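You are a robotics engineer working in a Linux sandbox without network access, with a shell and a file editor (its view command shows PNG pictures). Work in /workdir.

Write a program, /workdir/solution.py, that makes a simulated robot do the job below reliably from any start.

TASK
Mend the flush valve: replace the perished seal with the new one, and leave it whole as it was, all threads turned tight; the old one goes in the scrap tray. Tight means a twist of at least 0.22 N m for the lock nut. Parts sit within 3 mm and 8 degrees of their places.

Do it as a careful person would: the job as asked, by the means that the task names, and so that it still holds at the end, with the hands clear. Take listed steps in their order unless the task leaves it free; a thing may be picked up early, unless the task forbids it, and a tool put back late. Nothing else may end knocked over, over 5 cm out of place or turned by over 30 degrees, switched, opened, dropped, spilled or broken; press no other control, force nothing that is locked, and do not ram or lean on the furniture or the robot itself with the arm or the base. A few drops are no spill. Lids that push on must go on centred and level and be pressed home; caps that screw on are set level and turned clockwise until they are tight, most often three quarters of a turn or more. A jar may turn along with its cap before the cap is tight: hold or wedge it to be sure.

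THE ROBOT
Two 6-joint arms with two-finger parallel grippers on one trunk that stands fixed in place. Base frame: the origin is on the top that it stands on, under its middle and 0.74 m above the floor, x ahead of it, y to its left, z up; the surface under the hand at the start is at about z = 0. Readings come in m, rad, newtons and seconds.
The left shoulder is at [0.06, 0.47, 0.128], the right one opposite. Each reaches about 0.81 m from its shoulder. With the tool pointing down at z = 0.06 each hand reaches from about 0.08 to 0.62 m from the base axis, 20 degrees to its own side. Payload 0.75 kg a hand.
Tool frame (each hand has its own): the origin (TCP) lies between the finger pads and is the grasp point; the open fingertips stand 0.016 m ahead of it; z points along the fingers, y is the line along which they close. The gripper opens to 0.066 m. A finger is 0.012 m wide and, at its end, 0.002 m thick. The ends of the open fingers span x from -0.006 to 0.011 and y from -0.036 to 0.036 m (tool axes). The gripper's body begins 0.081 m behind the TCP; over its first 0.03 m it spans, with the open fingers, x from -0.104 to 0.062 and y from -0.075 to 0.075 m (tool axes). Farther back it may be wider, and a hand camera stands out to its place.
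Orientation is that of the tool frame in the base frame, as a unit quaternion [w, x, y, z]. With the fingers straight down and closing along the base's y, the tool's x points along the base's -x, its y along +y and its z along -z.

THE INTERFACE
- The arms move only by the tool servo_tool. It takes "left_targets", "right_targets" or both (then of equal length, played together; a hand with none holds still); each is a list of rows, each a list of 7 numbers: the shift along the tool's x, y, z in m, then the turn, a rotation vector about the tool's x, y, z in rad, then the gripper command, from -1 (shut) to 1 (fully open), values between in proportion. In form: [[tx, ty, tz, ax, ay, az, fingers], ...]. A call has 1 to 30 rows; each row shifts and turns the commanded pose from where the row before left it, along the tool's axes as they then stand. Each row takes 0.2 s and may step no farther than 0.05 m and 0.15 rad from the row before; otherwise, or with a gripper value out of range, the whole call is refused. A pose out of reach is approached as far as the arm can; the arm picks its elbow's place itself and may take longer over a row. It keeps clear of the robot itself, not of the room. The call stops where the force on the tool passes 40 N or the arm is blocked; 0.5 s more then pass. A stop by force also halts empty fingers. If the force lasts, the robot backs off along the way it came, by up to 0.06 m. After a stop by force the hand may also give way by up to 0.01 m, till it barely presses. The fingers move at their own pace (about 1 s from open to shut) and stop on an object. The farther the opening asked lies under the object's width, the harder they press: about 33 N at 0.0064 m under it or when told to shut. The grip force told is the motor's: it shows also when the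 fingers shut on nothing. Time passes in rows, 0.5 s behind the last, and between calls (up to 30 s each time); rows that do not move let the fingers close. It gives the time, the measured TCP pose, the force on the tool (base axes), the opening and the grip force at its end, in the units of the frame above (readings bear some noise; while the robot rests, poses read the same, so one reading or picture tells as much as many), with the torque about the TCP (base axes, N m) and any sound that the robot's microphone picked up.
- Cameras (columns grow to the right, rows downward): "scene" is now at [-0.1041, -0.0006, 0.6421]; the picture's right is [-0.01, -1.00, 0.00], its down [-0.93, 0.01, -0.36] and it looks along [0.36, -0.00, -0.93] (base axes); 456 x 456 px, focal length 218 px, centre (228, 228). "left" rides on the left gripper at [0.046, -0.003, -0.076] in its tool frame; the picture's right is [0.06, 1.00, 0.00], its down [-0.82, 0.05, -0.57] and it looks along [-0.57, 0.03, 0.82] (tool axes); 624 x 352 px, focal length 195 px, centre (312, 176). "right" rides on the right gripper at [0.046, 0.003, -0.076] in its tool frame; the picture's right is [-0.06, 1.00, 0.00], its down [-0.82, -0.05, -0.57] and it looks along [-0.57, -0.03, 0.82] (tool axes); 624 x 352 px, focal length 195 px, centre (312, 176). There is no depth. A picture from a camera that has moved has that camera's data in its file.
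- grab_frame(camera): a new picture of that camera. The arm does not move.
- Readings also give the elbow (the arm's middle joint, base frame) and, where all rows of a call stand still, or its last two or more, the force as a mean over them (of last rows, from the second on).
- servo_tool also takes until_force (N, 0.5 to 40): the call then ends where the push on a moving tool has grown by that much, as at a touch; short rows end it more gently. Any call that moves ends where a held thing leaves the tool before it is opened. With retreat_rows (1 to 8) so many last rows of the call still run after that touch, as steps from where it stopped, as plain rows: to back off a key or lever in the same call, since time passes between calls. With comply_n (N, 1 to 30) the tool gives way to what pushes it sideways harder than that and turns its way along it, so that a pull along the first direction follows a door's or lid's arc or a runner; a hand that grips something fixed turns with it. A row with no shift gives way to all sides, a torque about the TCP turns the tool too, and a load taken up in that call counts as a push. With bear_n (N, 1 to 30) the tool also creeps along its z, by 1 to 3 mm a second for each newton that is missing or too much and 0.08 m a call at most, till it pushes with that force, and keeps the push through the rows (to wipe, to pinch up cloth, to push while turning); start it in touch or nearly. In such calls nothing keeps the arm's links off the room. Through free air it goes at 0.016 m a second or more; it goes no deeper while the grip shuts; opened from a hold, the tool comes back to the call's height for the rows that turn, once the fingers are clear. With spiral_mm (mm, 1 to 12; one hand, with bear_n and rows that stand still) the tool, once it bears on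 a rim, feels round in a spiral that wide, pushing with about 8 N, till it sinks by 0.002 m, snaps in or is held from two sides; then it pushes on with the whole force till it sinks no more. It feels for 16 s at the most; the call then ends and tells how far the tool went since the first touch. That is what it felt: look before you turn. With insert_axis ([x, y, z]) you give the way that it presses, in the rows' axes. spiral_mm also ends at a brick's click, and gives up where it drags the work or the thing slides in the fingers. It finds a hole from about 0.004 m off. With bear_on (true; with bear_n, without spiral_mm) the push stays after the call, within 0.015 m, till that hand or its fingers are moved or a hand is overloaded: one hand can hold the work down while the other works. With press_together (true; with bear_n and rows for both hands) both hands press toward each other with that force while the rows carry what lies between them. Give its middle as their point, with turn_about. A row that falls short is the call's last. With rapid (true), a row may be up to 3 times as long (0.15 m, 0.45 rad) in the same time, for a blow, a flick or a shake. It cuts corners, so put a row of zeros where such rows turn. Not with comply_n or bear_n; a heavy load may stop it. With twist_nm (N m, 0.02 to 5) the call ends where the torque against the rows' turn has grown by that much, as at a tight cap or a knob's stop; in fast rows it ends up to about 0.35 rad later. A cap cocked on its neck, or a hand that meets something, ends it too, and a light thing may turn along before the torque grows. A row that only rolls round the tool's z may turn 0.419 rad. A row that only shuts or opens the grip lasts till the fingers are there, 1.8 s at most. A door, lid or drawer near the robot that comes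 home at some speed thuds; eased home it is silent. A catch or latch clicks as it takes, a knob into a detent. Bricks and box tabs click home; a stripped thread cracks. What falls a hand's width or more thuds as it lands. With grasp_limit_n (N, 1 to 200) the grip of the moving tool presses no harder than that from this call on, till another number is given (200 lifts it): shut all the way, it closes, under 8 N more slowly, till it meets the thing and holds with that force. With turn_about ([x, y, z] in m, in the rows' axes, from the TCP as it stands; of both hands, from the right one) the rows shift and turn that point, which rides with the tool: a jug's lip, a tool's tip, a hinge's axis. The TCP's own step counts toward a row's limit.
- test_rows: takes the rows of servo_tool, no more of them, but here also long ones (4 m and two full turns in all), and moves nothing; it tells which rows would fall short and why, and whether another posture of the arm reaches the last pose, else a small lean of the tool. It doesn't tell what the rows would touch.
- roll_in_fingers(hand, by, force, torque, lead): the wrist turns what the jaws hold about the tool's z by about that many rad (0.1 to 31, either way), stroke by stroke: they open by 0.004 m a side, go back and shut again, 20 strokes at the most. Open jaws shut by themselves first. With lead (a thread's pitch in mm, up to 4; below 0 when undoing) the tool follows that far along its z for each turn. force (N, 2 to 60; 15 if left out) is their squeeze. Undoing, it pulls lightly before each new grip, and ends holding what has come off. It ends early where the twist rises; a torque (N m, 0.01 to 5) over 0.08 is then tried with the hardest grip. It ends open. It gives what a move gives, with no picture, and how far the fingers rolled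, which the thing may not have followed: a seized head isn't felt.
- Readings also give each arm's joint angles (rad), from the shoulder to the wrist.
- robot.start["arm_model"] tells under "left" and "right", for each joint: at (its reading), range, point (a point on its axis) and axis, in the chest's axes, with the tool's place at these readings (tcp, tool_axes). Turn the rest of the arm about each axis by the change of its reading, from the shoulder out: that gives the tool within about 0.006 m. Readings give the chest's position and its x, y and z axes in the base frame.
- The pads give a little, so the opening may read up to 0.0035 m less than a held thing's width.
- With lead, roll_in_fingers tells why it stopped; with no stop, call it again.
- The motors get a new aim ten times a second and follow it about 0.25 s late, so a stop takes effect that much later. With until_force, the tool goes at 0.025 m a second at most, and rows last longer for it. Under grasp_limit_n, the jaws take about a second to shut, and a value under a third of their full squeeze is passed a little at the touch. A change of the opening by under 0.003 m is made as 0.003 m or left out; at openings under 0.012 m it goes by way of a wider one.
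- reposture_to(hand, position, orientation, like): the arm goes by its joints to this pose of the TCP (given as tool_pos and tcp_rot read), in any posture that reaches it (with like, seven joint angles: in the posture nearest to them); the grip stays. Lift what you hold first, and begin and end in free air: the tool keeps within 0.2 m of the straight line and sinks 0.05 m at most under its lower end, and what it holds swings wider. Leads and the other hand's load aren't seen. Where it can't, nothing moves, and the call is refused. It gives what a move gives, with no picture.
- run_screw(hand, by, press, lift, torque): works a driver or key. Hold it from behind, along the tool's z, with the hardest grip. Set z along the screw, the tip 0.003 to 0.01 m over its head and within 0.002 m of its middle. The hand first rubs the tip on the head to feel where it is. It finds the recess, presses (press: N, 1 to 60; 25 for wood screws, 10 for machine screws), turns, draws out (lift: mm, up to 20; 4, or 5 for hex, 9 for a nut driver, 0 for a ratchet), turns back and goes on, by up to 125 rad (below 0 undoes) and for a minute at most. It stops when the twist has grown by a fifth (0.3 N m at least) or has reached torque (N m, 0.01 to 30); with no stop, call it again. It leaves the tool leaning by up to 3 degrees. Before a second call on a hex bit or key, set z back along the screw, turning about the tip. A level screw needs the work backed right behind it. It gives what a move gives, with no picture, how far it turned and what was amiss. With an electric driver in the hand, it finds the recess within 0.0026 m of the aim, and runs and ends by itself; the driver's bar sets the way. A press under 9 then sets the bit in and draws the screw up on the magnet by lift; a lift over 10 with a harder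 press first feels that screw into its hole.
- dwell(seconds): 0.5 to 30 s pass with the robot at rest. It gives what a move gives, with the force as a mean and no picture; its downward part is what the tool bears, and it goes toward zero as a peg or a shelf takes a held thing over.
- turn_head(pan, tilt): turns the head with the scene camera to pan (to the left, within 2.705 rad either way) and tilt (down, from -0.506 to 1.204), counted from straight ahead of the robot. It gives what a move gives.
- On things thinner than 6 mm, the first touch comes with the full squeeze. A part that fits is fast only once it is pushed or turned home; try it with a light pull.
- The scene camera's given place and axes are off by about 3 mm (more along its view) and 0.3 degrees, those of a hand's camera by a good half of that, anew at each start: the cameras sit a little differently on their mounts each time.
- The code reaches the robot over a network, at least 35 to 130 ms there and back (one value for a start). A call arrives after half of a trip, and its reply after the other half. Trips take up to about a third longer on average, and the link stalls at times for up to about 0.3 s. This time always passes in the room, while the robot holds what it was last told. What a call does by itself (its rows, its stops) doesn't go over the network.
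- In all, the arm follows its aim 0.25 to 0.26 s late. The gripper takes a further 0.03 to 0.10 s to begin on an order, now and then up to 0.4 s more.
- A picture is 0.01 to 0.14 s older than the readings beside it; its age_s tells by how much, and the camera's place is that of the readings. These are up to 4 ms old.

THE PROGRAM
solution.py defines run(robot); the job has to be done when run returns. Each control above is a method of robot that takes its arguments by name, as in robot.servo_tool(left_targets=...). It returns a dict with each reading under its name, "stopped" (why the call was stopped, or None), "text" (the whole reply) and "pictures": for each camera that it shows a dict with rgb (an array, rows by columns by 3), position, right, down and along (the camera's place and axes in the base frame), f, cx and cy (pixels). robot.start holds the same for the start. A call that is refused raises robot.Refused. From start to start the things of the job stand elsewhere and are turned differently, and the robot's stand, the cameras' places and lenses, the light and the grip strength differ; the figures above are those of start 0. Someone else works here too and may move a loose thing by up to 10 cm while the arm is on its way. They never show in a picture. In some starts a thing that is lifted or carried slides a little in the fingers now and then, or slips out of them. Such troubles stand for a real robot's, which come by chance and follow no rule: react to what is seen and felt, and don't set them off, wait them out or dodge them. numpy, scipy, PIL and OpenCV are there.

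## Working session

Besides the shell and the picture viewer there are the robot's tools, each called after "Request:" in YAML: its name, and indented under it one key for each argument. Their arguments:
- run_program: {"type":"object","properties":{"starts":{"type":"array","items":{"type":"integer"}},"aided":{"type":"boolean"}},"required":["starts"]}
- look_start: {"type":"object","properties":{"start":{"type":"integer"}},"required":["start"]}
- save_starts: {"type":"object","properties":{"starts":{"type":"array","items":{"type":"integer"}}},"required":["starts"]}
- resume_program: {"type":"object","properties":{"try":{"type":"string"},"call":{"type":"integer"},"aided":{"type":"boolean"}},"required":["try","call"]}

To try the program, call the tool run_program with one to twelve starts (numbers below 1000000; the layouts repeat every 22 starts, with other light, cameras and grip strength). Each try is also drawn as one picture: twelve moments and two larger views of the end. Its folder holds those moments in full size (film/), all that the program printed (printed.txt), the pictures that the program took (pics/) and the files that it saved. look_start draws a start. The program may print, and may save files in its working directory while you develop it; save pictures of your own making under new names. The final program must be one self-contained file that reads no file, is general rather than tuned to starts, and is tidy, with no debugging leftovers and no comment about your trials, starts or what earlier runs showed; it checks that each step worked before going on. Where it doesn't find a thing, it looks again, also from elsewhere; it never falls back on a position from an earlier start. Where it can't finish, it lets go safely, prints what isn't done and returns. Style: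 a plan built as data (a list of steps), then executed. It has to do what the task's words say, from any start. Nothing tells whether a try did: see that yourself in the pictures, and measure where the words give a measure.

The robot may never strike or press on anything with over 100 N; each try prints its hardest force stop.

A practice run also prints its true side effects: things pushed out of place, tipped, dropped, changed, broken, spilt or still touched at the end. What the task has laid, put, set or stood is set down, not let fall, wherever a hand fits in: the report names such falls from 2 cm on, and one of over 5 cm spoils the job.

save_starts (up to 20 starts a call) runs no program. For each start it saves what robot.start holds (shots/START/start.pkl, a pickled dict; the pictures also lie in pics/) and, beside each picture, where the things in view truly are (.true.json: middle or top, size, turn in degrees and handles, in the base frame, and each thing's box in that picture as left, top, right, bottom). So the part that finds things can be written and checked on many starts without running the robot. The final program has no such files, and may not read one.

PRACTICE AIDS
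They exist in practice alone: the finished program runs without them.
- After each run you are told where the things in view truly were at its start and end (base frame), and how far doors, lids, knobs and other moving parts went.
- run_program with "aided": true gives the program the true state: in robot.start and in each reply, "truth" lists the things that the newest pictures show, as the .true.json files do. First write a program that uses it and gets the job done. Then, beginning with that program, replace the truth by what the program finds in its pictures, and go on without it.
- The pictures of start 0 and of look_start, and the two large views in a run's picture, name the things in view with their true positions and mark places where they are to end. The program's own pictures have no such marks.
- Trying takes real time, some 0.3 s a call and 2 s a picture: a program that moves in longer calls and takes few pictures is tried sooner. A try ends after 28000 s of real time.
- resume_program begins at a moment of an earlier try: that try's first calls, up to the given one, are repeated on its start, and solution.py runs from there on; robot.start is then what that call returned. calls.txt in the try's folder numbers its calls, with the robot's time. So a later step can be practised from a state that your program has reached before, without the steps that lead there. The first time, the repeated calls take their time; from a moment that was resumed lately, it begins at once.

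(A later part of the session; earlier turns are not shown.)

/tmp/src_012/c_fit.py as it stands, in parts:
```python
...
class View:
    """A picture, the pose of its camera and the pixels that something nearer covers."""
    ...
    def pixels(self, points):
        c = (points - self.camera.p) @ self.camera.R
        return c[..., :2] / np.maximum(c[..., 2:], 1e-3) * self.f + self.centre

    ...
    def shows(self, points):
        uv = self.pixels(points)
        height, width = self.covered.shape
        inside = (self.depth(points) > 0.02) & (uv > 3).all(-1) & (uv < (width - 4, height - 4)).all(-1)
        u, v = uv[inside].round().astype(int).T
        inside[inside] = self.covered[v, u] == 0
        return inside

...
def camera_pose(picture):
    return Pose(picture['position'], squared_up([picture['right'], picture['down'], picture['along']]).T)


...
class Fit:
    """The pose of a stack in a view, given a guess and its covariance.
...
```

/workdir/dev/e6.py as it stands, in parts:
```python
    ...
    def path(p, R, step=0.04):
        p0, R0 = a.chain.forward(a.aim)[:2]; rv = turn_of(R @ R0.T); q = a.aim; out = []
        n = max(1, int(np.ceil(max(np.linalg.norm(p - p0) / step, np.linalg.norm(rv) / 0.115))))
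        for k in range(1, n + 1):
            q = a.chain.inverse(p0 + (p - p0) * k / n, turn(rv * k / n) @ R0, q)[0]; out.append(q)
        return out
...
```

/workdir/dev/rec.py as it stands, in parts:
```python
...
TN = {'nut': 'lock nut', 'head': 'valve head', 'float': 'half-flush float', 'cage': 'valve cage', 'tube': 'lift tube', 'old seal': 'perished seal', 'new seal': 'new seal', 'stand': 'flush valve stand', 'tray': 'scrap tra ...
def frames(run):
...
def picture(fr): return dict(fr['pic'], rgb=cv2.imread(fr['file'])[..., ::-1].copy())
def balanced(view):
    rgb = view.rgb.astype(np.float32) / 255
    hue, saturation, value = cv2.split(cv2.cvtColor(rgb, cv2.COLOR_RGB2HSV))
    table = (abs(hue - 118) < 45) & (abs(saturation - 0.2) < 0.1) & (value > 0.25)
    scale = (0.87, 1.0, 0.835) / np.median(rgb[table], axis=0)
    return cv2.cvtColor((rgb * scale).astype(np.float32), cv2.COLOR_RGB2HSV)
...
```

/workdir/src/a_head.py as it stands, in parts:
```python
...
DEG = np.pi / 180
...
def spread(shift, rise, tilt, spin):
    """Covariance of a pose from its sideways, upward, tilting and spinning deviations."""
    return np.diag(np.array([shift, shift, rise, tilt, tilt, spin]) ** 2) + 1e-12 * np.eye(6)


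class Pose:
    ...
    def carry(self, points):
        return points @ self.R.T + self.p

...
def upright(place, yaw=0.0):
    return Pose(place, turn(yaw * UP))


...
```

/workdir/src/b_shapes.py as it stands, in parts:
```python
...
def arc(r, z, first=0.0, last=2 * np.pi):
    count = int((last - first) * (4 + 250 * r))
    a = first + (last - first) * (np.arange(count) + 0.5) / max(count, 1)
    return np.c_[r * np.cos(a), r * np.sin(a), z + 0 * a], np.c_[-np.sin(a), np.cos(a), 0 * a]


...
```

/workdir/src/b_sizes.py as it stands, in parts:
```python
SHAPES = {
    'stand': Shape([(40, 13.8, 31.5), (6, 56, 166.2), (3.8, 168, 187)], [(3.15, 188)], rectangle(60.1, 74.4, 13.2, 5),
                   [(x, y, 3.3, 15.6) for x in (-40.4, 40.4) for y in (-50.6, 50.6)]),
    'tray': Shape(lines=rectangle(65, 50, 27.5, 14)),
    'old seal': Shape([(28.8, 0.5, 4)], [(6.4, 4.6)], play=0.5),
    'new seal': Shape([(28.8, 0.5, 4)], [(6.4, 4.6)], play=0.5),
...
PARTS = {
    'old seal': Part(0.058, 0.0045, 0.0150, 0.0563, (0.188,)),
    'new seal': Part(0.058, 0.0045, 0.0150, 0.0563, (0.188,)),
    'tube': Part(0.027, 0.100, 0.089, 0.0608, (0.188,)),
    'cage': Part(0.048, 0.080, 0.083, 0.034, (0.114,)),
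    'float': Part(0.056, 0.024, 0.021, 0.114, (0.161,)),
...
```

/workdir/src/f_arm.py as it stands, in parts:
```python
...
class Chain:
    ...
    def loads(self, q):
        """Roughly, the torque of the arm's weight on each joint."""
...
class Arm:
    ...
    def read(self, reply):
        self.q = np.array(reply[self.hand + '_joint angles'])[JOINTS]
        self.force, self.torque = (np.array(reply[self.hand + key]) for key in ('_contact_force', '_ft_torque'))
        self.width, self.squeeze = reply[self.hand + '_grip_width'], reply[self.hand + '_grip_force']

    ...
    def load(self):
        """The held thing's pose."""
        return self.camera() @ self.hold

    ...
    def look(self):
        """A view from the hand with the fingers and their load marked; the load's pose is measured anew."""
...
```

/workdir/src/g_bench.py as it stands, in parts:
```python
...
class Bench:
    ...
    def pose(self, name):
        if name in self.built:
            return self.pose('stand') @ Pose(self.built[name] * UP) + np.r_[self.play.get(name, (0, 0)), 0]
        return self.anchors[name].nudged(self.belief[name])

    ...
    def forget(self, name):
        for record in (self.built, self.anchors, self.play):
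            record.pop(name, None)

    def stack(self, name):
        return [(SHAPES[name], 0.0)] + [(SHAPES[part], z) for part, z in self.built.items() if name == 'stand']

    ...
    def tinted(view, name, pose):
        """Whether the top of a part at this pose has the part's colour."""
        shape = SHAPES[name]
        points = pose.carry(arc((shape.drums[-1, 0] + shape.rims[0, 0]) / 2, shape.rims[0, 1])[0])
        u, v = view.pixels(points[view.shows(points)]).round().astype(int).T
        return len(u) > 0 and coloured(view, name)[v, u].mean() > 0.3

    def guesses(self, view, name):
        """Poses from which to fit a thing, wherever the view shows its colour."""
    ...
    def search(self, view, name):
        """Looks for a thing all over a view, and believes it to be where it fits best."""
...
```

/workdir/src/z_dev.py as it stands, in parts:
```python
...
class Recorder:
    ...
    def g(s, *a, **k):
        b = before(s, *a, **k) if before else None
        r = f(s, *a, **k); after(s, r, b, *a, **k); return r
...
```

```bash
cd /workdir && python3 - <<'E'
import pickle
import numpy as np
for s in (6,16):
    r=pickle.load(open('runs/013_start%d/rec.pkl'%s,'rb'))
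    L=open('runs/013_start%d/printed.txt'%s).read().split('\n')
    for i,l in enumerate(L):
        if 'missed the nut' in l:
            n=int(L[i+1][1:].split()[0]); print(s,L[i-3][:120]);print(s,L[i-1][:120])
            for k in (n-2,n-1,n):
                name,kw,rep=r['log'][k-1]; print('   ',k,name,[round(x,2) for x in kw['right_targets'][-1]][-1],rep['time_s'],rep['right_grip_width'],rep['right_grip_force'],rep['right_contact_force'],rep['stopped'])
for s in (4,5,6,8,14,15,16,9):
    r=pickle.load(open('runs/013_start%d/rec.pkl'%s,'rb'))
    last=None; out=[]
    steps={v[0]:k for k,v in r['snaps'].items() if k<100}
    for i,(name,kw,rep) in enumerate(r['log']):
        if i in steps and steps[i] in (3,4,13,14): out.append('|S%d'%steps[i])
        if name=='grab_frame':
            for t in rep.get('truth') or []:
                if t['name']=='valve head' and 'yaw' in t:
                    if last is None or abs(t['yaw']-last)>4: out.append('%d:%d'%(i+1,t['yaw'])); last=t['yaw']
    print(s,*out)
E
```

```text
6 [12 -1s]   gauge nut True ov0.90 sh0.56 su3 n88 z 173.0 -> 171.9 T(35 -150 173 y90 t0)
6 [14 19s]   settle 2 calls [-0.1  0.6  1.9] -> [-0.  -0.4 -1.6] lean [4.5 0.1 2. ]
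    14 servo_tool 0.88 19.4 0.0619 0.1 [-1.1, 3.9, -0.3] None
    15 servo_tool -1.0 21.1 0.0435 33.0 [-1.6, 5.5, 0.4] None
    16 servo_tool 0.45 22.1 0.0485 0.1 [-0.8, 3.7, -0.2] None
6 [511 -1s]   sight stand True ov0.95 sh0.65 su12 n516 moved [-0.5 -0.  -0. ] [  34.3 -147.5   -0.8] y-0 t0.4 T(35 -150 0 
6 [513 620s]   settle 2 calls [ 0.3  1.  -1.4] -> [ 0.4 -0.1 -1.4] lean [-1.9  0.7  3. ]
    513 servo_tool 0.88 620.4 0.0619 0.0 [1.2, -0.8, 1.1] None
    514 servo_tool -1.0 622.1 0.0435 32.9 [-0.3, 1.7, 0.5] None
    515 servo_tool 0.45 623.0 0.0483 0.2 [0.0, 1.9, -0.4] None
16 [12 18s]   move [  33.9 -150.4  189.9] miss [ 0.6 -1.1 -2. ] F [-1.6  6.7 -0.4] 
16 [15 20s]   settle 4 calls [ 0.4  1.8 -1.9] -> [ 0.7  0.9 -1.1] lean [ 7.  -2.9  3.7]
    15 servo_tool 0.88 20.2 0.062 0.0 [-1.0, 3.7, 1.1] None
    16 servo_tool -1.0 21.7 0.0434 32.9 [0.8, 0.7, -0.7] None
    17 servo_tool 0.45 23.0 0.0484 0.0 [0.3, 4.7, 1.1] None
4 1:90 |S3 |S4 93:115 |S13 307:89 |S14 386:-165
5 1:90 |S3 |S4 109:113 |S13 333:92 |S14 428:57
6 1:90 |S3 |S4 115:115 |S13 348:89 |S14 437:99 444:70 463:57 481:49 501:21 520:32 536:4
8 1:90 |S3 |S4 93:115 |S13 347:86 |S14 439:70 449:76
14 1:90 |S3 20:98 |S4 89:120 |S13 |S14
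15 1:90 |S3 |S4 141:114 |S13 536:92 |S14 610:98 619:-180 628:179
16 1:90 |S3 |S4 110:115 |S13 |S14 438:-176 446:-171
9 1:90 |S3 |S4 100:114 |S13 330:90 |S14
```

```bash
cd /workdir && python3 - <<'E'
import pickle, glob, re
import numpy as np
# nut: gauge vs truth, and take heights
rows=[]
for d in sorted(glob.glob('runs/013_*')):
    r=pickle.load(open(d+'/rec.pkl','rb'))
    L=open(d+'/printed.txt').read().split('\n')
    e=[]
    for i,l in enumerate(L):
        m=re.search(r'gauge nut True .* -> ([\d.]+) T\(\S+ \S+ (\d+)',l)
        if m: e.append(float(m[1])-float(m[2]))
    z=[float(re.search(r'-> \[(.*?)\]',L[i-1])[1].split()[2]) for i,l in enumerate(L) if 'take nut' in l and 'settle' in L[i-1]]
    print(d[-7:],'gauge err mean %.2f sd %.2f min %.1f'%(np.mean(e),np.std(e),min(e)) if e else '', 'settle z mean %.2f sd %.2f'%(np.mean(z),np.std(z)))
print([t for t in r['log'][6][2]['truth'] if t['name']=='lock nut'])
E
```

```text
start11 gauge err mean 0.48 sd 0.43 min -0.5 settle z mean -0.02 sd 0.65
start13 gauge err mean -0.17 sd 0.60 min -1.3 settle z mean -0.59 sd 0.56
start14 gauge err mean -0.76 sd 0.33 min -1.4 settle z mean -0.36 sd 0.71
start15 gauge err mean 0.07 sd 0.56 min -1.0 settle z mean 0.07 sd 0.98
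start16 gauge err mean -0.77 sd 0.50 min -1.5 settle z mean 0.16 sd 0.96
_start2 gauge err mean -0.37 sd 0.46 min -1.5 settle z mean -0.51 sd 0.89
start20 gauge err mean 0.50 sd 0.25 min -0.1 settle z mean -0.16 sd 0.57
_start4 gauge err mean -0.42 sd 0.49 min -1.3 settle z mean -0.39 sd 0.53
_start5 gauge err mean 0.11 sd 0.38 min -0.5 settle z mean -0.01 sd 0.75
_start6 gauge err mean -0.53 sd 0.47 min -1.4 settle z mean -0.48 sd 0.70
_start8 gauge err mean -0.34 sd 0.26 min -1.0 settle z mean -0.36 sd 0.70
_start9 gauge err mean 0.29 sd 0.35 min -0.6 settle z mean -0.48 sd 0.48
[{'name': 'lock nut', 'centre': [0.035, -0.15, 0.18], 'size': [0.032, 0.032, 0.014], 'yaw': 90.0, 'tilt': 0, 'foot_top_z': [0.173, 0.187]}]
```

```bash
cd /workdir && sed -n '1,30p' runs/013_start15/printed.txt | cut -c1-150; python3 - <<'E'
import sys; sys.argv=['x']
exec(open('dev/rec.py').read())
ims=[]
for run,c in (('013_start15',5),('013_start2',220),('013_start8',260)):
    F=frames(run); im=cv2.imread(F[c]['file']); ims.append(cv2.resize(im[110:350,130:456],None,fx=2,fy=2,interpolation=cv2.INTER_CUBIC))
F=frames('013_start2'); a=cv2.imread(F[214]['file']); b=cv2.imread(F[227]['file'])
pad=lambda im:np.pad(im,((0,480-im.shape[0]),(0,652-im.shape[1]),(0,0)))
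cv2.imwrite('/tmp/a.png',np.vstack([np.hstack(ims[:2]),np.hstack([ims[2],pad(a)]),np.hstack([pad(b),pad(b)*0])[:352]]))
E
```

```text
[0 0s] mount right ov0.99 sh0.98 su1 n210 [ 46.9   1.9 -77.4]
[0 0s] mount left ov0.99 sh0.98 su4 n210 [ 46.4  -1.3 -72.8]
[0 0s] STEP 0 find the stand real 0 offsets [ 0.  0. 10.  0.  0.  0.]
[1 -1s]   search stand True [  37.8 -149.2    0. ] y0 t0.0 
[1 -1s] STEP 1 find the new seal real 13 offsets [ 0.  0. 10.  0.  0.  0.]
[2 -1s]   search new seal True [179.3 -71.8  24.3] y0 t0.0 T(177 -74 24 y78 t0)
[2 -1s] STEP 2 find the tray real 34 offsets [ 0.  0. 10.  0.  0.  0.]
[3 -1s]   search tray True [155.7 217.    0. ] y-92 t0.0 T(156 214 0 y88 t0)
[3 -1s] STEP 3 unscrew the nut and take it off real 35 offsets [ 0.  0. 10.  0.  0.  0.]
[4 13s]   move [  37.8 -149.2  236. ] miss [-0.  -1.6 -6.9] F [ 1.8 -5.8 -4.1] 
[5 -1s]   sight stand False ov0.29 sh0.18 su5 n537 moved [0. 0. 0.] [  37.8 -149.2    0. ] y0 t0.0 T(35 -150 0 y90 t0)
[5 -1s]   search stand False  T(35 -150 0 y90 t0)
[6 24s]   move [ 299.9 -422.9  320. ] miss [ 0.4 -1.1  2.4] F [-4.7 -0.1 -4.4] 
[8 -1s]   search stand True [  38.1 -149.4    0. ] y-0 t0.0 
[10 38s]   move [  38.1 -149.4  236. ] miss [-0.5  2.6 -0.7] F [ 1.7 -5.5 -3.7] 
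[11 -1s]   sight stand False ov0.39 sh0.21 su4 n550 moved [0. 0. 0.] [  38.1 -149.4    0. ] y-0 t0.0 T(35 -150 0 y90 t0)
[11 -1s]   search stand False  T(35 -150 0 y90 t0)
[12 49s]   move [ 299.9 -422.9  320. ] miss [-4.   0.3  1.6] F [-4.3  0.4 -4.7] 
[14 -1s]   search stand True [  38.  -149.4    0. ] y-0 t0.0 
[16 64s]   move [  38.  -149.4  236. ] miss [ 0.3  0.5 -4.8] F [ 1.6 -5.5 -4.3] 
[17 -1s]   sight stand False ov0.38 sh0.26 su12 n530 moved [0. 0. 0.] [  38.  -149.4    0. ] y-0 t0.0 T(35 -150 0 y90 t0)
[17 -1s]   search stand False  T(35 -150 0 y90 t0)
[18 74s]   move [ 299.9 -422.9  320. ] miss [-0.5  1.4  3.1] F [-4.1 -0.6 -5.2] 
[20 -1s]   search stand True [  38.  -149.4    0. ] y-0 t0.0 
[22 88s]   move [  38.  -149.4  236. ] miss [ 1.4 -1.4 -3.2] F [ 0.8 -6.  -4.5] 
[23 -1s]   sight stand False ov0.33 sh0.25 su9 n531 moved [0. 0. 0.] [  38.  -149.4    0. ] y-0 t0.0 T(35 -150 0 y90 t0)
[23 -1s]   search stand True [  15.3 -136.1    0. ] y-2 t0.0 T(35 -150 0 y90 t0)
[24 96s]   move [  15.3 -136.1  236. ] miss [ 0.3 -0.5 -0.4] F [ 1.2 -6.3 -3.4] 
[25 -1s]   sight stand True ov0.99 sh0.79 su22 n577 moved [  6.2 -10.2  -2.2] [  24.1 -149.3   -0. ] y-3 t0.1 T(35 -150 0 y90 t0)
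[26 97s]   move [  24.2 -149.5  216. ] miss [1.  0.  2.3] F [-1.1  6.4  1.9] 
```

View /tmp/a.png

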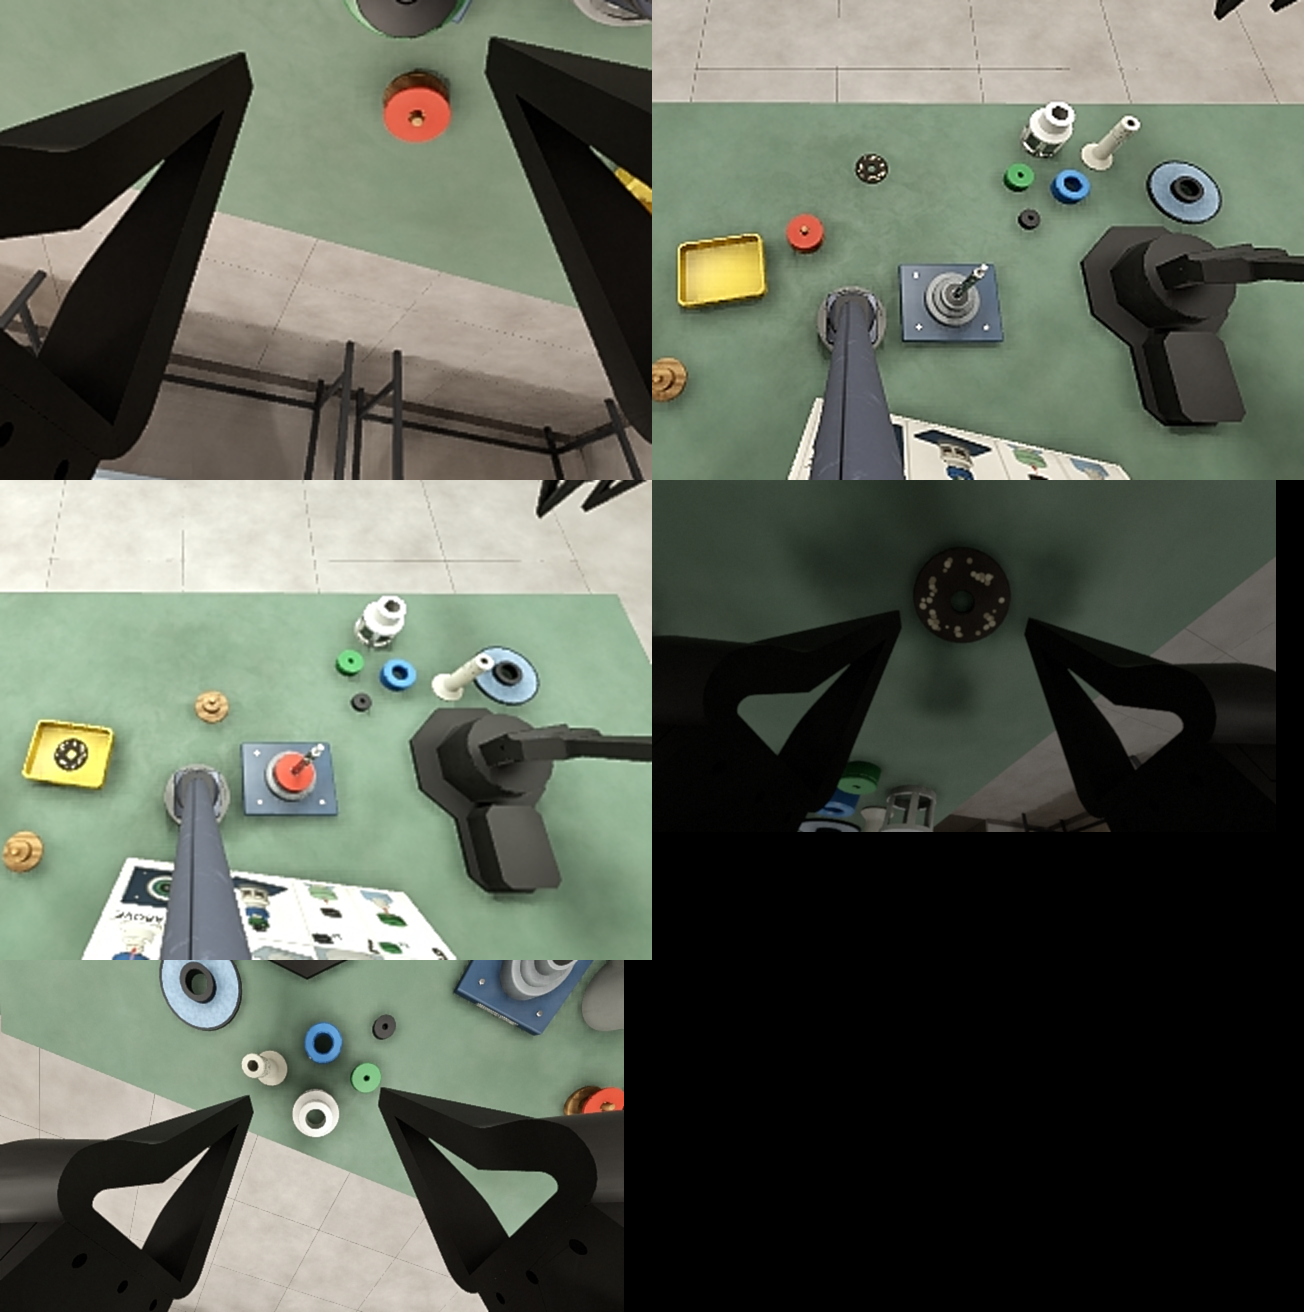

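```bash
cd /workdir && cat > dev/colstat.py <<'E'
import sys; args=sys.argv[1:]; sys.argv=['x']
exec(open('/workdir/dev/rec.py').read())
def tablecol(rgb):
    rgb = rgb.astype(np.float32) / 255
    hue, s, v = cv2.split(cv2.cvtColor(rgb, cv2.COLOR_RGB2HSV))
    t = (abs(hue - 118) < 45) & (abs(s - 0.22) < 0.12) & (v > 0.12)
    return np.median(rgb[t], axis=0), t.mean()
for d in sorted(glob.glob('/workdir/runs/01[23]_*')):
    F=frames(os.path.basename(d)); out=[]
    for cam in ('scene','left','right'):
        fs=[f for f in F.values() if f['cam']==cam]
        if not fs: continue
        c=[tablecol(picture(f)['rgb']) for f in fs[::max(1,len(fs)//30)]]; g=np.array([x[0][1] for x in c]); sh=np.array([x[1] for x in c])
        out.append('%s %.2f..%.2f..%.2f share>%.2f'%(cam,g.min(),np.median(g),g.max(),sh.min()))
    print(os.path.basename(d),*out,sep=' | ')
E
python3 dev/colstat.py
```

```text
012_start0 | scene 0.48..0.48..0.49 share>0.30 | left 0.50..0.50..0.50 share>0.45 | right 0.55..0.64..0.74 share>0.29
012_start10 | scene 0.58..0.58..0.58 share>0.36 | left 0.48..0.49..0.53 share>0.27 | right 0.48..0.60..0.67 share>0.24
012_start12 | scene 0.64..0.65..0.66 share>0.33 | left 0.60..0.68..0.69 share>0.35 | right 0.65..0.77..0.85 share>0.30
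012_start20 | scene 0.58..0.58..0.58 share>0.38 | right 0.50..0.58..0.63 share>0.31
012_start3 | scene 0.65..0.65..0.65 share>0.36 | right 0.77..0.81..0.86 share>0.33
012_start7 | scene 0.52..0.52..0.52 share>0.36 | left 0.59..0.63..0.66 share>0.40 | right 0.49..0.61..0.69 share>0.26
013_start11 | scene 0.50..0.51..0.51 share>0.36 | left 0.52..0.54..0.58 share>0.35 | right 0.47..0.58..0.62 share>0.26
013_start13 | scene 0.59..0.60..0.60 share>0.37 | left 0.74..0.77..0.84 share>0.42 | right 0.49..0.62..0.67 share>0.25
013_start14 | scene 0.49..0.49..0.49 share>0.31 | left 0.54..0.59..0.62 share>0.36 | right 0.49..0.59..0.66 share>0.29
013_start15 | scene 0.55..0.55..0.55 share>0.34 | left 0.56..0.60..0.63 share>0.38 | right 0.48..0.56..0.65 share>0.28
013_start16 | scene 0.58..0.58..0.58 share>0.33 | left 0.61..0.67..0.73 share>0.37 | right 0.55..0.64..0.71 share>0.23
013_start2 | scene 0.52..0.53..0.53 share>0.32 | left 0.24..0.26..0.28 share>0.33 | right 0.49..0.60..0.69 share>0.26
013_start20 | scene 0.56..0.58..0.58 share>0.37 | left 0.55..0.64..0.66 share>0.39 | right 0.47..0.54..0.63 share>0.22
013_start4 | scene 0.57..0.57..0.57 share>0.36 | left 0.67..0.69..0.73 share>0.37 | right 0.57..0.71..0.78 share>0.26
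013_start5 | scene 0.49..0.49..0.49 share>0.35 | left 0.52..0.56..0.61 share>0.35 | right 0.45..0.53..0.59 share>0.26
013_start6 | scene 0.58..0.59..0.59 share>0.35 | left 0.55..0.56..0.63 share>0.38 | right 0.54..0.67..0.75 share>0.25
013_start8 | scene 0.69..0.69..0.69 share>0.30 | left 0.55..0.63..0.68 share>0.35 | right 0.55..0.66..0.71 share>0.24
013_start9 | scene 0.64..0.64..0.64 share>0.31 | left 0.63..0.65..0.70 share>0.36 | right 0.60..0.69..0.78 share>0.23
```

```bash
cd /workdir && python3 - <<'E'
import sys; sys.argv=['x']
exec(open('/workdir/dev/rec.py').read())
def tablecol(rgb):
    rgb = rgb.astype(np.float32) / 255
    hue, s, v = cv2.split(cv2.cvtColor(rgb, cv2.COLOR_RGB2HSV))
    t = (abs(hue - 118) < 45) & (abs(s - 0.22) < 0.12) & (v > 0.1)
    return np.median(rgb[t], axis=0), t.mean()
for cam in ('scene','left','right'):
    c=[tablecol(cv2.imread(f)[...,::-1].copy()) for f in sorted(glob.glob('shots/*/pics/000_%s.png'%cam))]
    g=np.array([x[0] for x in c]); print(cam,np.sort(g[:,1]),'\n  r/g',np.percentile(g[:,0]/g[:,1],[0,50,100]),'b/g',np.percentile(g[:,2]/g[:,1],[0,50,100]),'share',min(x[1] for x in c))
E
cat > dev/views.py <<'E'
exec(open('/workdir/dev/rec.py').read())
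def thaw(o):
    if isinstance(o, tuple) and len(o) == 3 and isinstance(o[0], str) and o[0] == 'OBJ':
        x = object.__new__(globals()[o[1]]); x.__dict__.update({k: thaw(v) for k, v in o[2].items()}); return x
    if isinstance(o, dict): return {k: thaw(v) for k, v in o.items()}
    if isinstance(o, np.ndarray) and o.dtype == np.float16: return o.astype(np.float32)
    return o
def job_at(run, call, cache={}):
    if run not in cache: cache[run] = pickle.load(open('/workdir/runs/%s/rec.pkl' % run, 'rb'))['snaps']
    n, b = max((v for v in cache[run].values() if v[0] < call), key=lambda v: v[0])
    job = thaw(pickle.loads(zlib.decompress(b))); job.arms = job.right, job.left
    for a in job.arms: a.belief = job.bench.belief
    return job
def view_at(run, call, fr):
    job = job_at(run, call); p = picture(fr)
    if fr['cam'] == 'scene': return job, None, View(p, camera_pose(p))
    arm = getattr(job, fr['cam']); arm.held = None
    log = view_at.logs.setdefault(run, None) or pickle.load(open('/workdir/runs/%s/rec.pkl' % run, 'rb'))['log']; view_at.logs[run] = log
    arm.read(next(r for n, k, r in log[call - 1::-1] if 'left_joint angles' in r))
    class R:
        def grab_frame(s, camera): return dict(pictures={camera: p})
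    arm.robot = R()
    return job, arm, arm.look()
view_at.logs = {}
def true_pose(t): return upright(np.r_[t['centre'][:2], t['foot_top_z'][0]], t['yaw'] * DEG)
E
cat > dev/col2.py <<'E'
import sys; sys.argv=['x']
exec(open('/workdir/dev/views.py').read())
S={}
for d in sorted(glob.glob('/workdir/runs/01[23]_*')):
    run=os.path.basename(d); F=frames(run)
    for c,fr in F.items():
        if fr['cam']!='scene' : continue
        p=picture(fr); v=View(p,camera_pose(p)); h=balanced(v)
        for k in PARTS:
            t=fr['truth'].get(TN[k])
            if t and t['foot_top_z'][0]<0.03:
                sh=SHAPES[k]; r,_,z=sh.drums[0]; P=true_pose(t).carry(arc(r*.7,z)[0])
                if not v.shows(P).all(): continue
                u,w=v.pixels(P).round().astype(int).T; S.setdefault(k,[]).append(h[w,u])
for k,a in S.items():
    a=np.vstack(a); print(k,len(a),'H',np.percentile(a[:,0],[10,25,50,75,90]),'S',np.percentile(a[:,1],[10,25,50,75,90]),'V',np.percentile(a[:,2],[10,25,50,75,90]))
E
python3 dev/col2.py
```

```text
scene [0.46 0.48 0.49 0.49 0.49 0.49 0.51 0.51 0.52 0.53 0.53 0.54 0.55 0.55 0.55 0.55 0.56 0.56 0.56 0.57 0.57 0.57 0.58 0.58 0.58 0.59 0.59 0.59 0.6  0.6  0.6  0.61 0.61 0.61 0.64 0.65 0.65 0.65 0.69 0.77] 
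  r/g [0.78 0.86 0.9 ] b/g [0.77 0.83 0.9 ] share 0.30582486919052015
left [0.25 0.5  0.51 0.51 0.52 0.53 0.55 0.55 0.55 0.55 0.55 0.55 0.56 0.56 0.57 0.57 0.57 0.6  0.6  0.62 0.62 0.63 0.63 0.63 0.64 0.64 0.66 0.67 0.67 0.68 0.69 0.69 0.69 0.69 0.7  0.72 0.73 0.74 0.75 0.89] 
  r/g [0.81 0.87 0.94] b/g [0.77 0.84 0.91] share 0.11506592365967366
right [0.52 0.52 0.53 0.53 0.56 0.56 0.57 0.58 0.58 0.58 0.6  0.6  0.6  0.6  0.6  0.61 0.62 0.62 0.64 0.64 0.64 0.64 0.64 0.64 0.65 0.65 0.65 0.66 0.66 0.67 0.69 0.69 0.69 0.7  0.7  0.7  0.72 0.75 0.77 0.79] 
  r/g [0.81 0.87 0.93] b/g [0.79 0.86 0.92] share 0.2746075539044289
new seal 4088 H [ 7.34  7.79  8.44  9.36 10.35] S [0.59 0.62 0.64 0.67 0.68] V [1.47 1.54 1.64 1.7  1.74]
old seal 1120 H [28.36 33.7  38.2  43.59 56.43] S [0.15 0.23 0.34 0.43 0.54] V [0.31 0.39 0.52 1.   1.5 ]
tube 1870 H [31.72 35.69 39.74 44.46 54.38] S [0.09 0.11 0.13 0.16 0.19] V [0.99 1.24 1.45 1.59 1.74]
cage 2176 H [ 18.96  25.91  37.36  90.35 345.35] S [0.03 0.04 0.07 0.11 0.2 ] V [0.34 1.   1.53 1.86 1.97]
float 1870 H [ 35.66 203.53 208.28 210.54 212.38] S [0.2  0.41 0.46 0.51 0.73] V [0.21 0.63 1.46 1.64 1.74]
head 1800 H [ 23.42  44.2  125.36 126.46 127.15] S [0.14 0.27 0.38 0.42 0.44] V [0.19 0.37 1.22 1.28 1.35]
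nut 1470 H [13.13 26.57 47.56 84.85 99.61] S [0.06 0.07 0.11 0.18 0.39] V [0.05 0.2  0.55 0.63 0.7 ]
```

```bash
cd /workdir && cat > dev/dbg.py <<'E'
import sys; args=sys.argv[1:]; sys.argv=['x']
exec(open('/workdir/dev/views.py').read())
for a in args:
    run,c,name=a.split(':'); c=int(c); fr=frames(run)[c]; job,arm,v=view_at(run,c,fr); b=job.bench; t=fr['truth'].get(TN[name]); T=true_pose(t)
    b.forget(name); print(a,'true',T.p*1e3)
    r,_,z=SHAPES[name].drums[0]; h=balanced(v); u,w=v.pixels(T.carry(arc(r*.7,z)[0])).round().astype(int).T; print(h[w,u].T)
    for g in b.guesses(v,name)+[T]:
        f=Fit(v,b.stack(name),g,spread(0.008, 0.004, 0.015, 12 * DEG)); print('  ',g.p*1e3,'->',f.pose.p*1e3,'ov %.2f sh %.2f su %.1f'%(f.overall,f.sharpness,f.surprise),b.tinted(v,name,f.pose) if name in PARTS else '')
E
python3 dev/dbg.py "013_start2:220:old seal" "013_start8:260:tube" "013_start2:227:old seal"
```

```text
013_start2:220:old seal true [274. -34.   0.]
[[78.14 78.14 75.01 75.01 62.56 62.56 59.46 53.65 53.65 69.33 39.51 39.51 29.95 29.95 27.03 30.35 33.36 31.91 31.91 28.35 25.5  25.5  27.88 40.53 35.8  35.8  36.12 36.12 38.27 33.75 29.93 29.93 34.46 34.46 35.27 35.27
  31.36 28.99 35.54 33.96 34.92 29.13 29.13 38.37 38.37 40.59 41.87 41.87 41.38 41.38 42.96 66.93 66.93 82.1  67.58 67.58]
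 [ 0.25  0.25  0.47  0.47  0.43  0.43  0.52  0.36  0.36  1.    0.4   0.4   0.15  0.15  0.18  0.2   0.39  0.42  0.42  0.24  0.13  0.13  0.14  0.58  0.52  0.52  0.46  0.46  0.34  0.42  0.32  0.32  0.39  0.39  0.38  0.38
   0.37  0.28  0.4   0.42  0.32  0.15  0.15  0.3   0.3   0.43  0.41  0.41  0.12  0.12  0.35  0.33  0.33  0.13  0.37  0.37]
 [ 0.47  0.47  0.24  0.24  0.27  0.27  0.22  0.33  0.33  0.12  0.37  0.37  1.15  1.15  0.94  0.87  0.38  0.38  0.38  0.85  1.86  1.86  1.69  0.29  0.35  0.35  0.31  0.31  0.35  0.35  0.42  0.42  0.4   0.4   0.43  0.43
   0.42  0.49  0.41  0.42  0.69  1.65  1.65  0.65  0.65  0.36  0.35  0.35  1.12  1.12  0.36  0.3   0.3   0.88  0.27  0.27]]
   [ -30. -528.    0.] -> [ -28.1  -532.52    2.25] ov 0.18 sh 0.08 su 0.8 True
   [-26. 496.   0.] -> [-33.87 491.84  -1.01] ov 0.28 sh 0.21 su 1.3 True
   [ 130. -512.    0.] -> [ 130.13 -510.87    2.13] ov 0.33 sh 0.20 su 0.3 True
   [ 98. 596.   0.] -> [ 99.   608.95   7.26] ov 0.39 sh 0.26 su 6.2 True
   [274. -34.   0.] -> [270.93 -40.96  -0.52] ov 0.98 sh 0.95 su 1.1 True
013_start8:260:tube true [ 205. -458.    0.]
[[20.02 17.99 17.99 21.86 21.86 23.54 30.13 29.01 38.59 38.59 38.28 38.28 39.52 39.19 39.19 38.58 38.58 38.58 38.58 38.09 39.51 39.94 39.94 45.12 45.12 45.5  45.5  44.21 44.21 42.66 42.66 42.42 42.42 41.84 41.84 39.6
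  39.6  40.67 29.01 25.08 26.5  26.5  23.54 23.54 20.02  7.28  7.28 15.74  7.28  7.28  3.69  3.69  3.69 13.24 13.24]
 [ 0.08  0.07  0.07  0.08  0.08  0.09  0.1   0.1   0.11  0.11  0.12  0.12  0.13  0.14  0.14  0.15  0.15  0.16  0.16  0.17  0.17  0.17  0.17  0.24  0.24  0.25  0.25  0.2   0.2   0.18  0.18  0.16  0.16  0.14  0.14  0.13
   0.13  0.12  0.1   0.09  0.09  0.09  0.09  0.09  0.08  0.06  0.06  0.07  0.06  0.06  0.06  0.06  0.06  0.07  0.07]
 [ 1.52  1.52  1.52  1.52  1.52  1.52  1.52  1.52  1.43  1.43  1.41  1.41  1.37  1.3   1.3   1.25  1.25  1.21  1.21  1.16  1.13  1.1   1.1   0.74  0.74  0.75  0.75  0.95  0.95  1.11  1.11  1.19  1.19  1.29  1.29  1.36
   1.36  1.38  1.52  1.52  1.52  1.52  1.52  1.52  1.52  1.52  1.52  1.52  1.52  1.52  1.52  1.52  1.52  1.52  1.52]]
   [ 202. -460.    0.] -> [ 204.15 -462.9    -1.53] ov 0.98 sh 0.84 su 0.8 False
   [ -34. -500.    0.] -> [ -36.74 -498.78   -0.27] ov 0.19 sh 0.14 su 0.3 False
   [-34. 500.   0.] -> [-37.31 497.11   1.97] ov 0.32 sh 0.19 su 3.8 True
   [ 46. 672.   0.] -> [ 46.5  668.13  -0.78] ov 0.21 sh 0.21 su 0.4 False
   [ 205. -458.    0.] -> [ 204.15 -462.9    -1.53] ov 0.98 sh 0.84 su 1.0 False
013_start2:227:old seal true [274. -34.   0.]
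[[45.01 38.11 38.16 45.32 34.41 47.35 47.45 38.22 38.28 33.17 47.54 38.34 45.32 45.32 42.11 47.54 41.13 41.13 38.28 45.21 34.41 45.21 42.11 34.41 38.22 47.26 38.16 44.91 38.11 47.07 44.91 34.26 34.26 45.01 38.05 44.81
  38.05 46.97 44.81 44.81 44.91 45.01 44.81 44.81 47.07 47.16 44.91 34.26 44.91 38.05 38.05 55.71 34.26 33.01 55.55 45.01]
 [ 0.22  0.25  0.26  0.25  0.24  0.27  0.28  0.27  0.28  0.32  0.29  0.29  0.25  0.25  0.2   0.29  0.32  0.32  0.28  0.24  0.24  0.24  0.2   0.24  0.27  0.26  0.26  0.21  0.25  0.24  0.21  0.21  0.21  0.22  0.24  0.21
   0.24  0.23  0.21  0.21  0.21  0.22  0.21  0.21  0.24  0.25  0.21  0.21  0.21  0.24  0.24  0.22  0.21  0.27  0.21  0.22]
 [ 0.16  0.17  0.16  0.14  0.15  0.15  0.15  0.15  0.15  0.15  0.14  0.14  0.14  0.14  0.14  0.14  0.15  0.15  0.15  0.15  0.15  0.15  0.14  0.15  0.15  0.16  0.16  0.17  0.17  0.17  0.17  0.17  0.17  0.16  0.17  0.17
   0.17  0.18  0.17  0.17  0.17  0.16  0.17  0.17  0.17  0.17  0.17  0.17  0.17  0.17  0.17  0.16  0.17  0.18  0.17  0.16]]
   [ 14. -20.   0.] -> [ 17.32 -30.65  -2.88] ov 0.10 sh 0.03 su 2.5 True
   [ 146. -436.    0.] -> [ 137.72 -436.75    0.7 ] ov 0.70 sh 0.52 su 1.1 True
   [274. -34.   0.] -> [274. -34.   0.] ov 0.00 sh 0.00 su 0.0 False
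```

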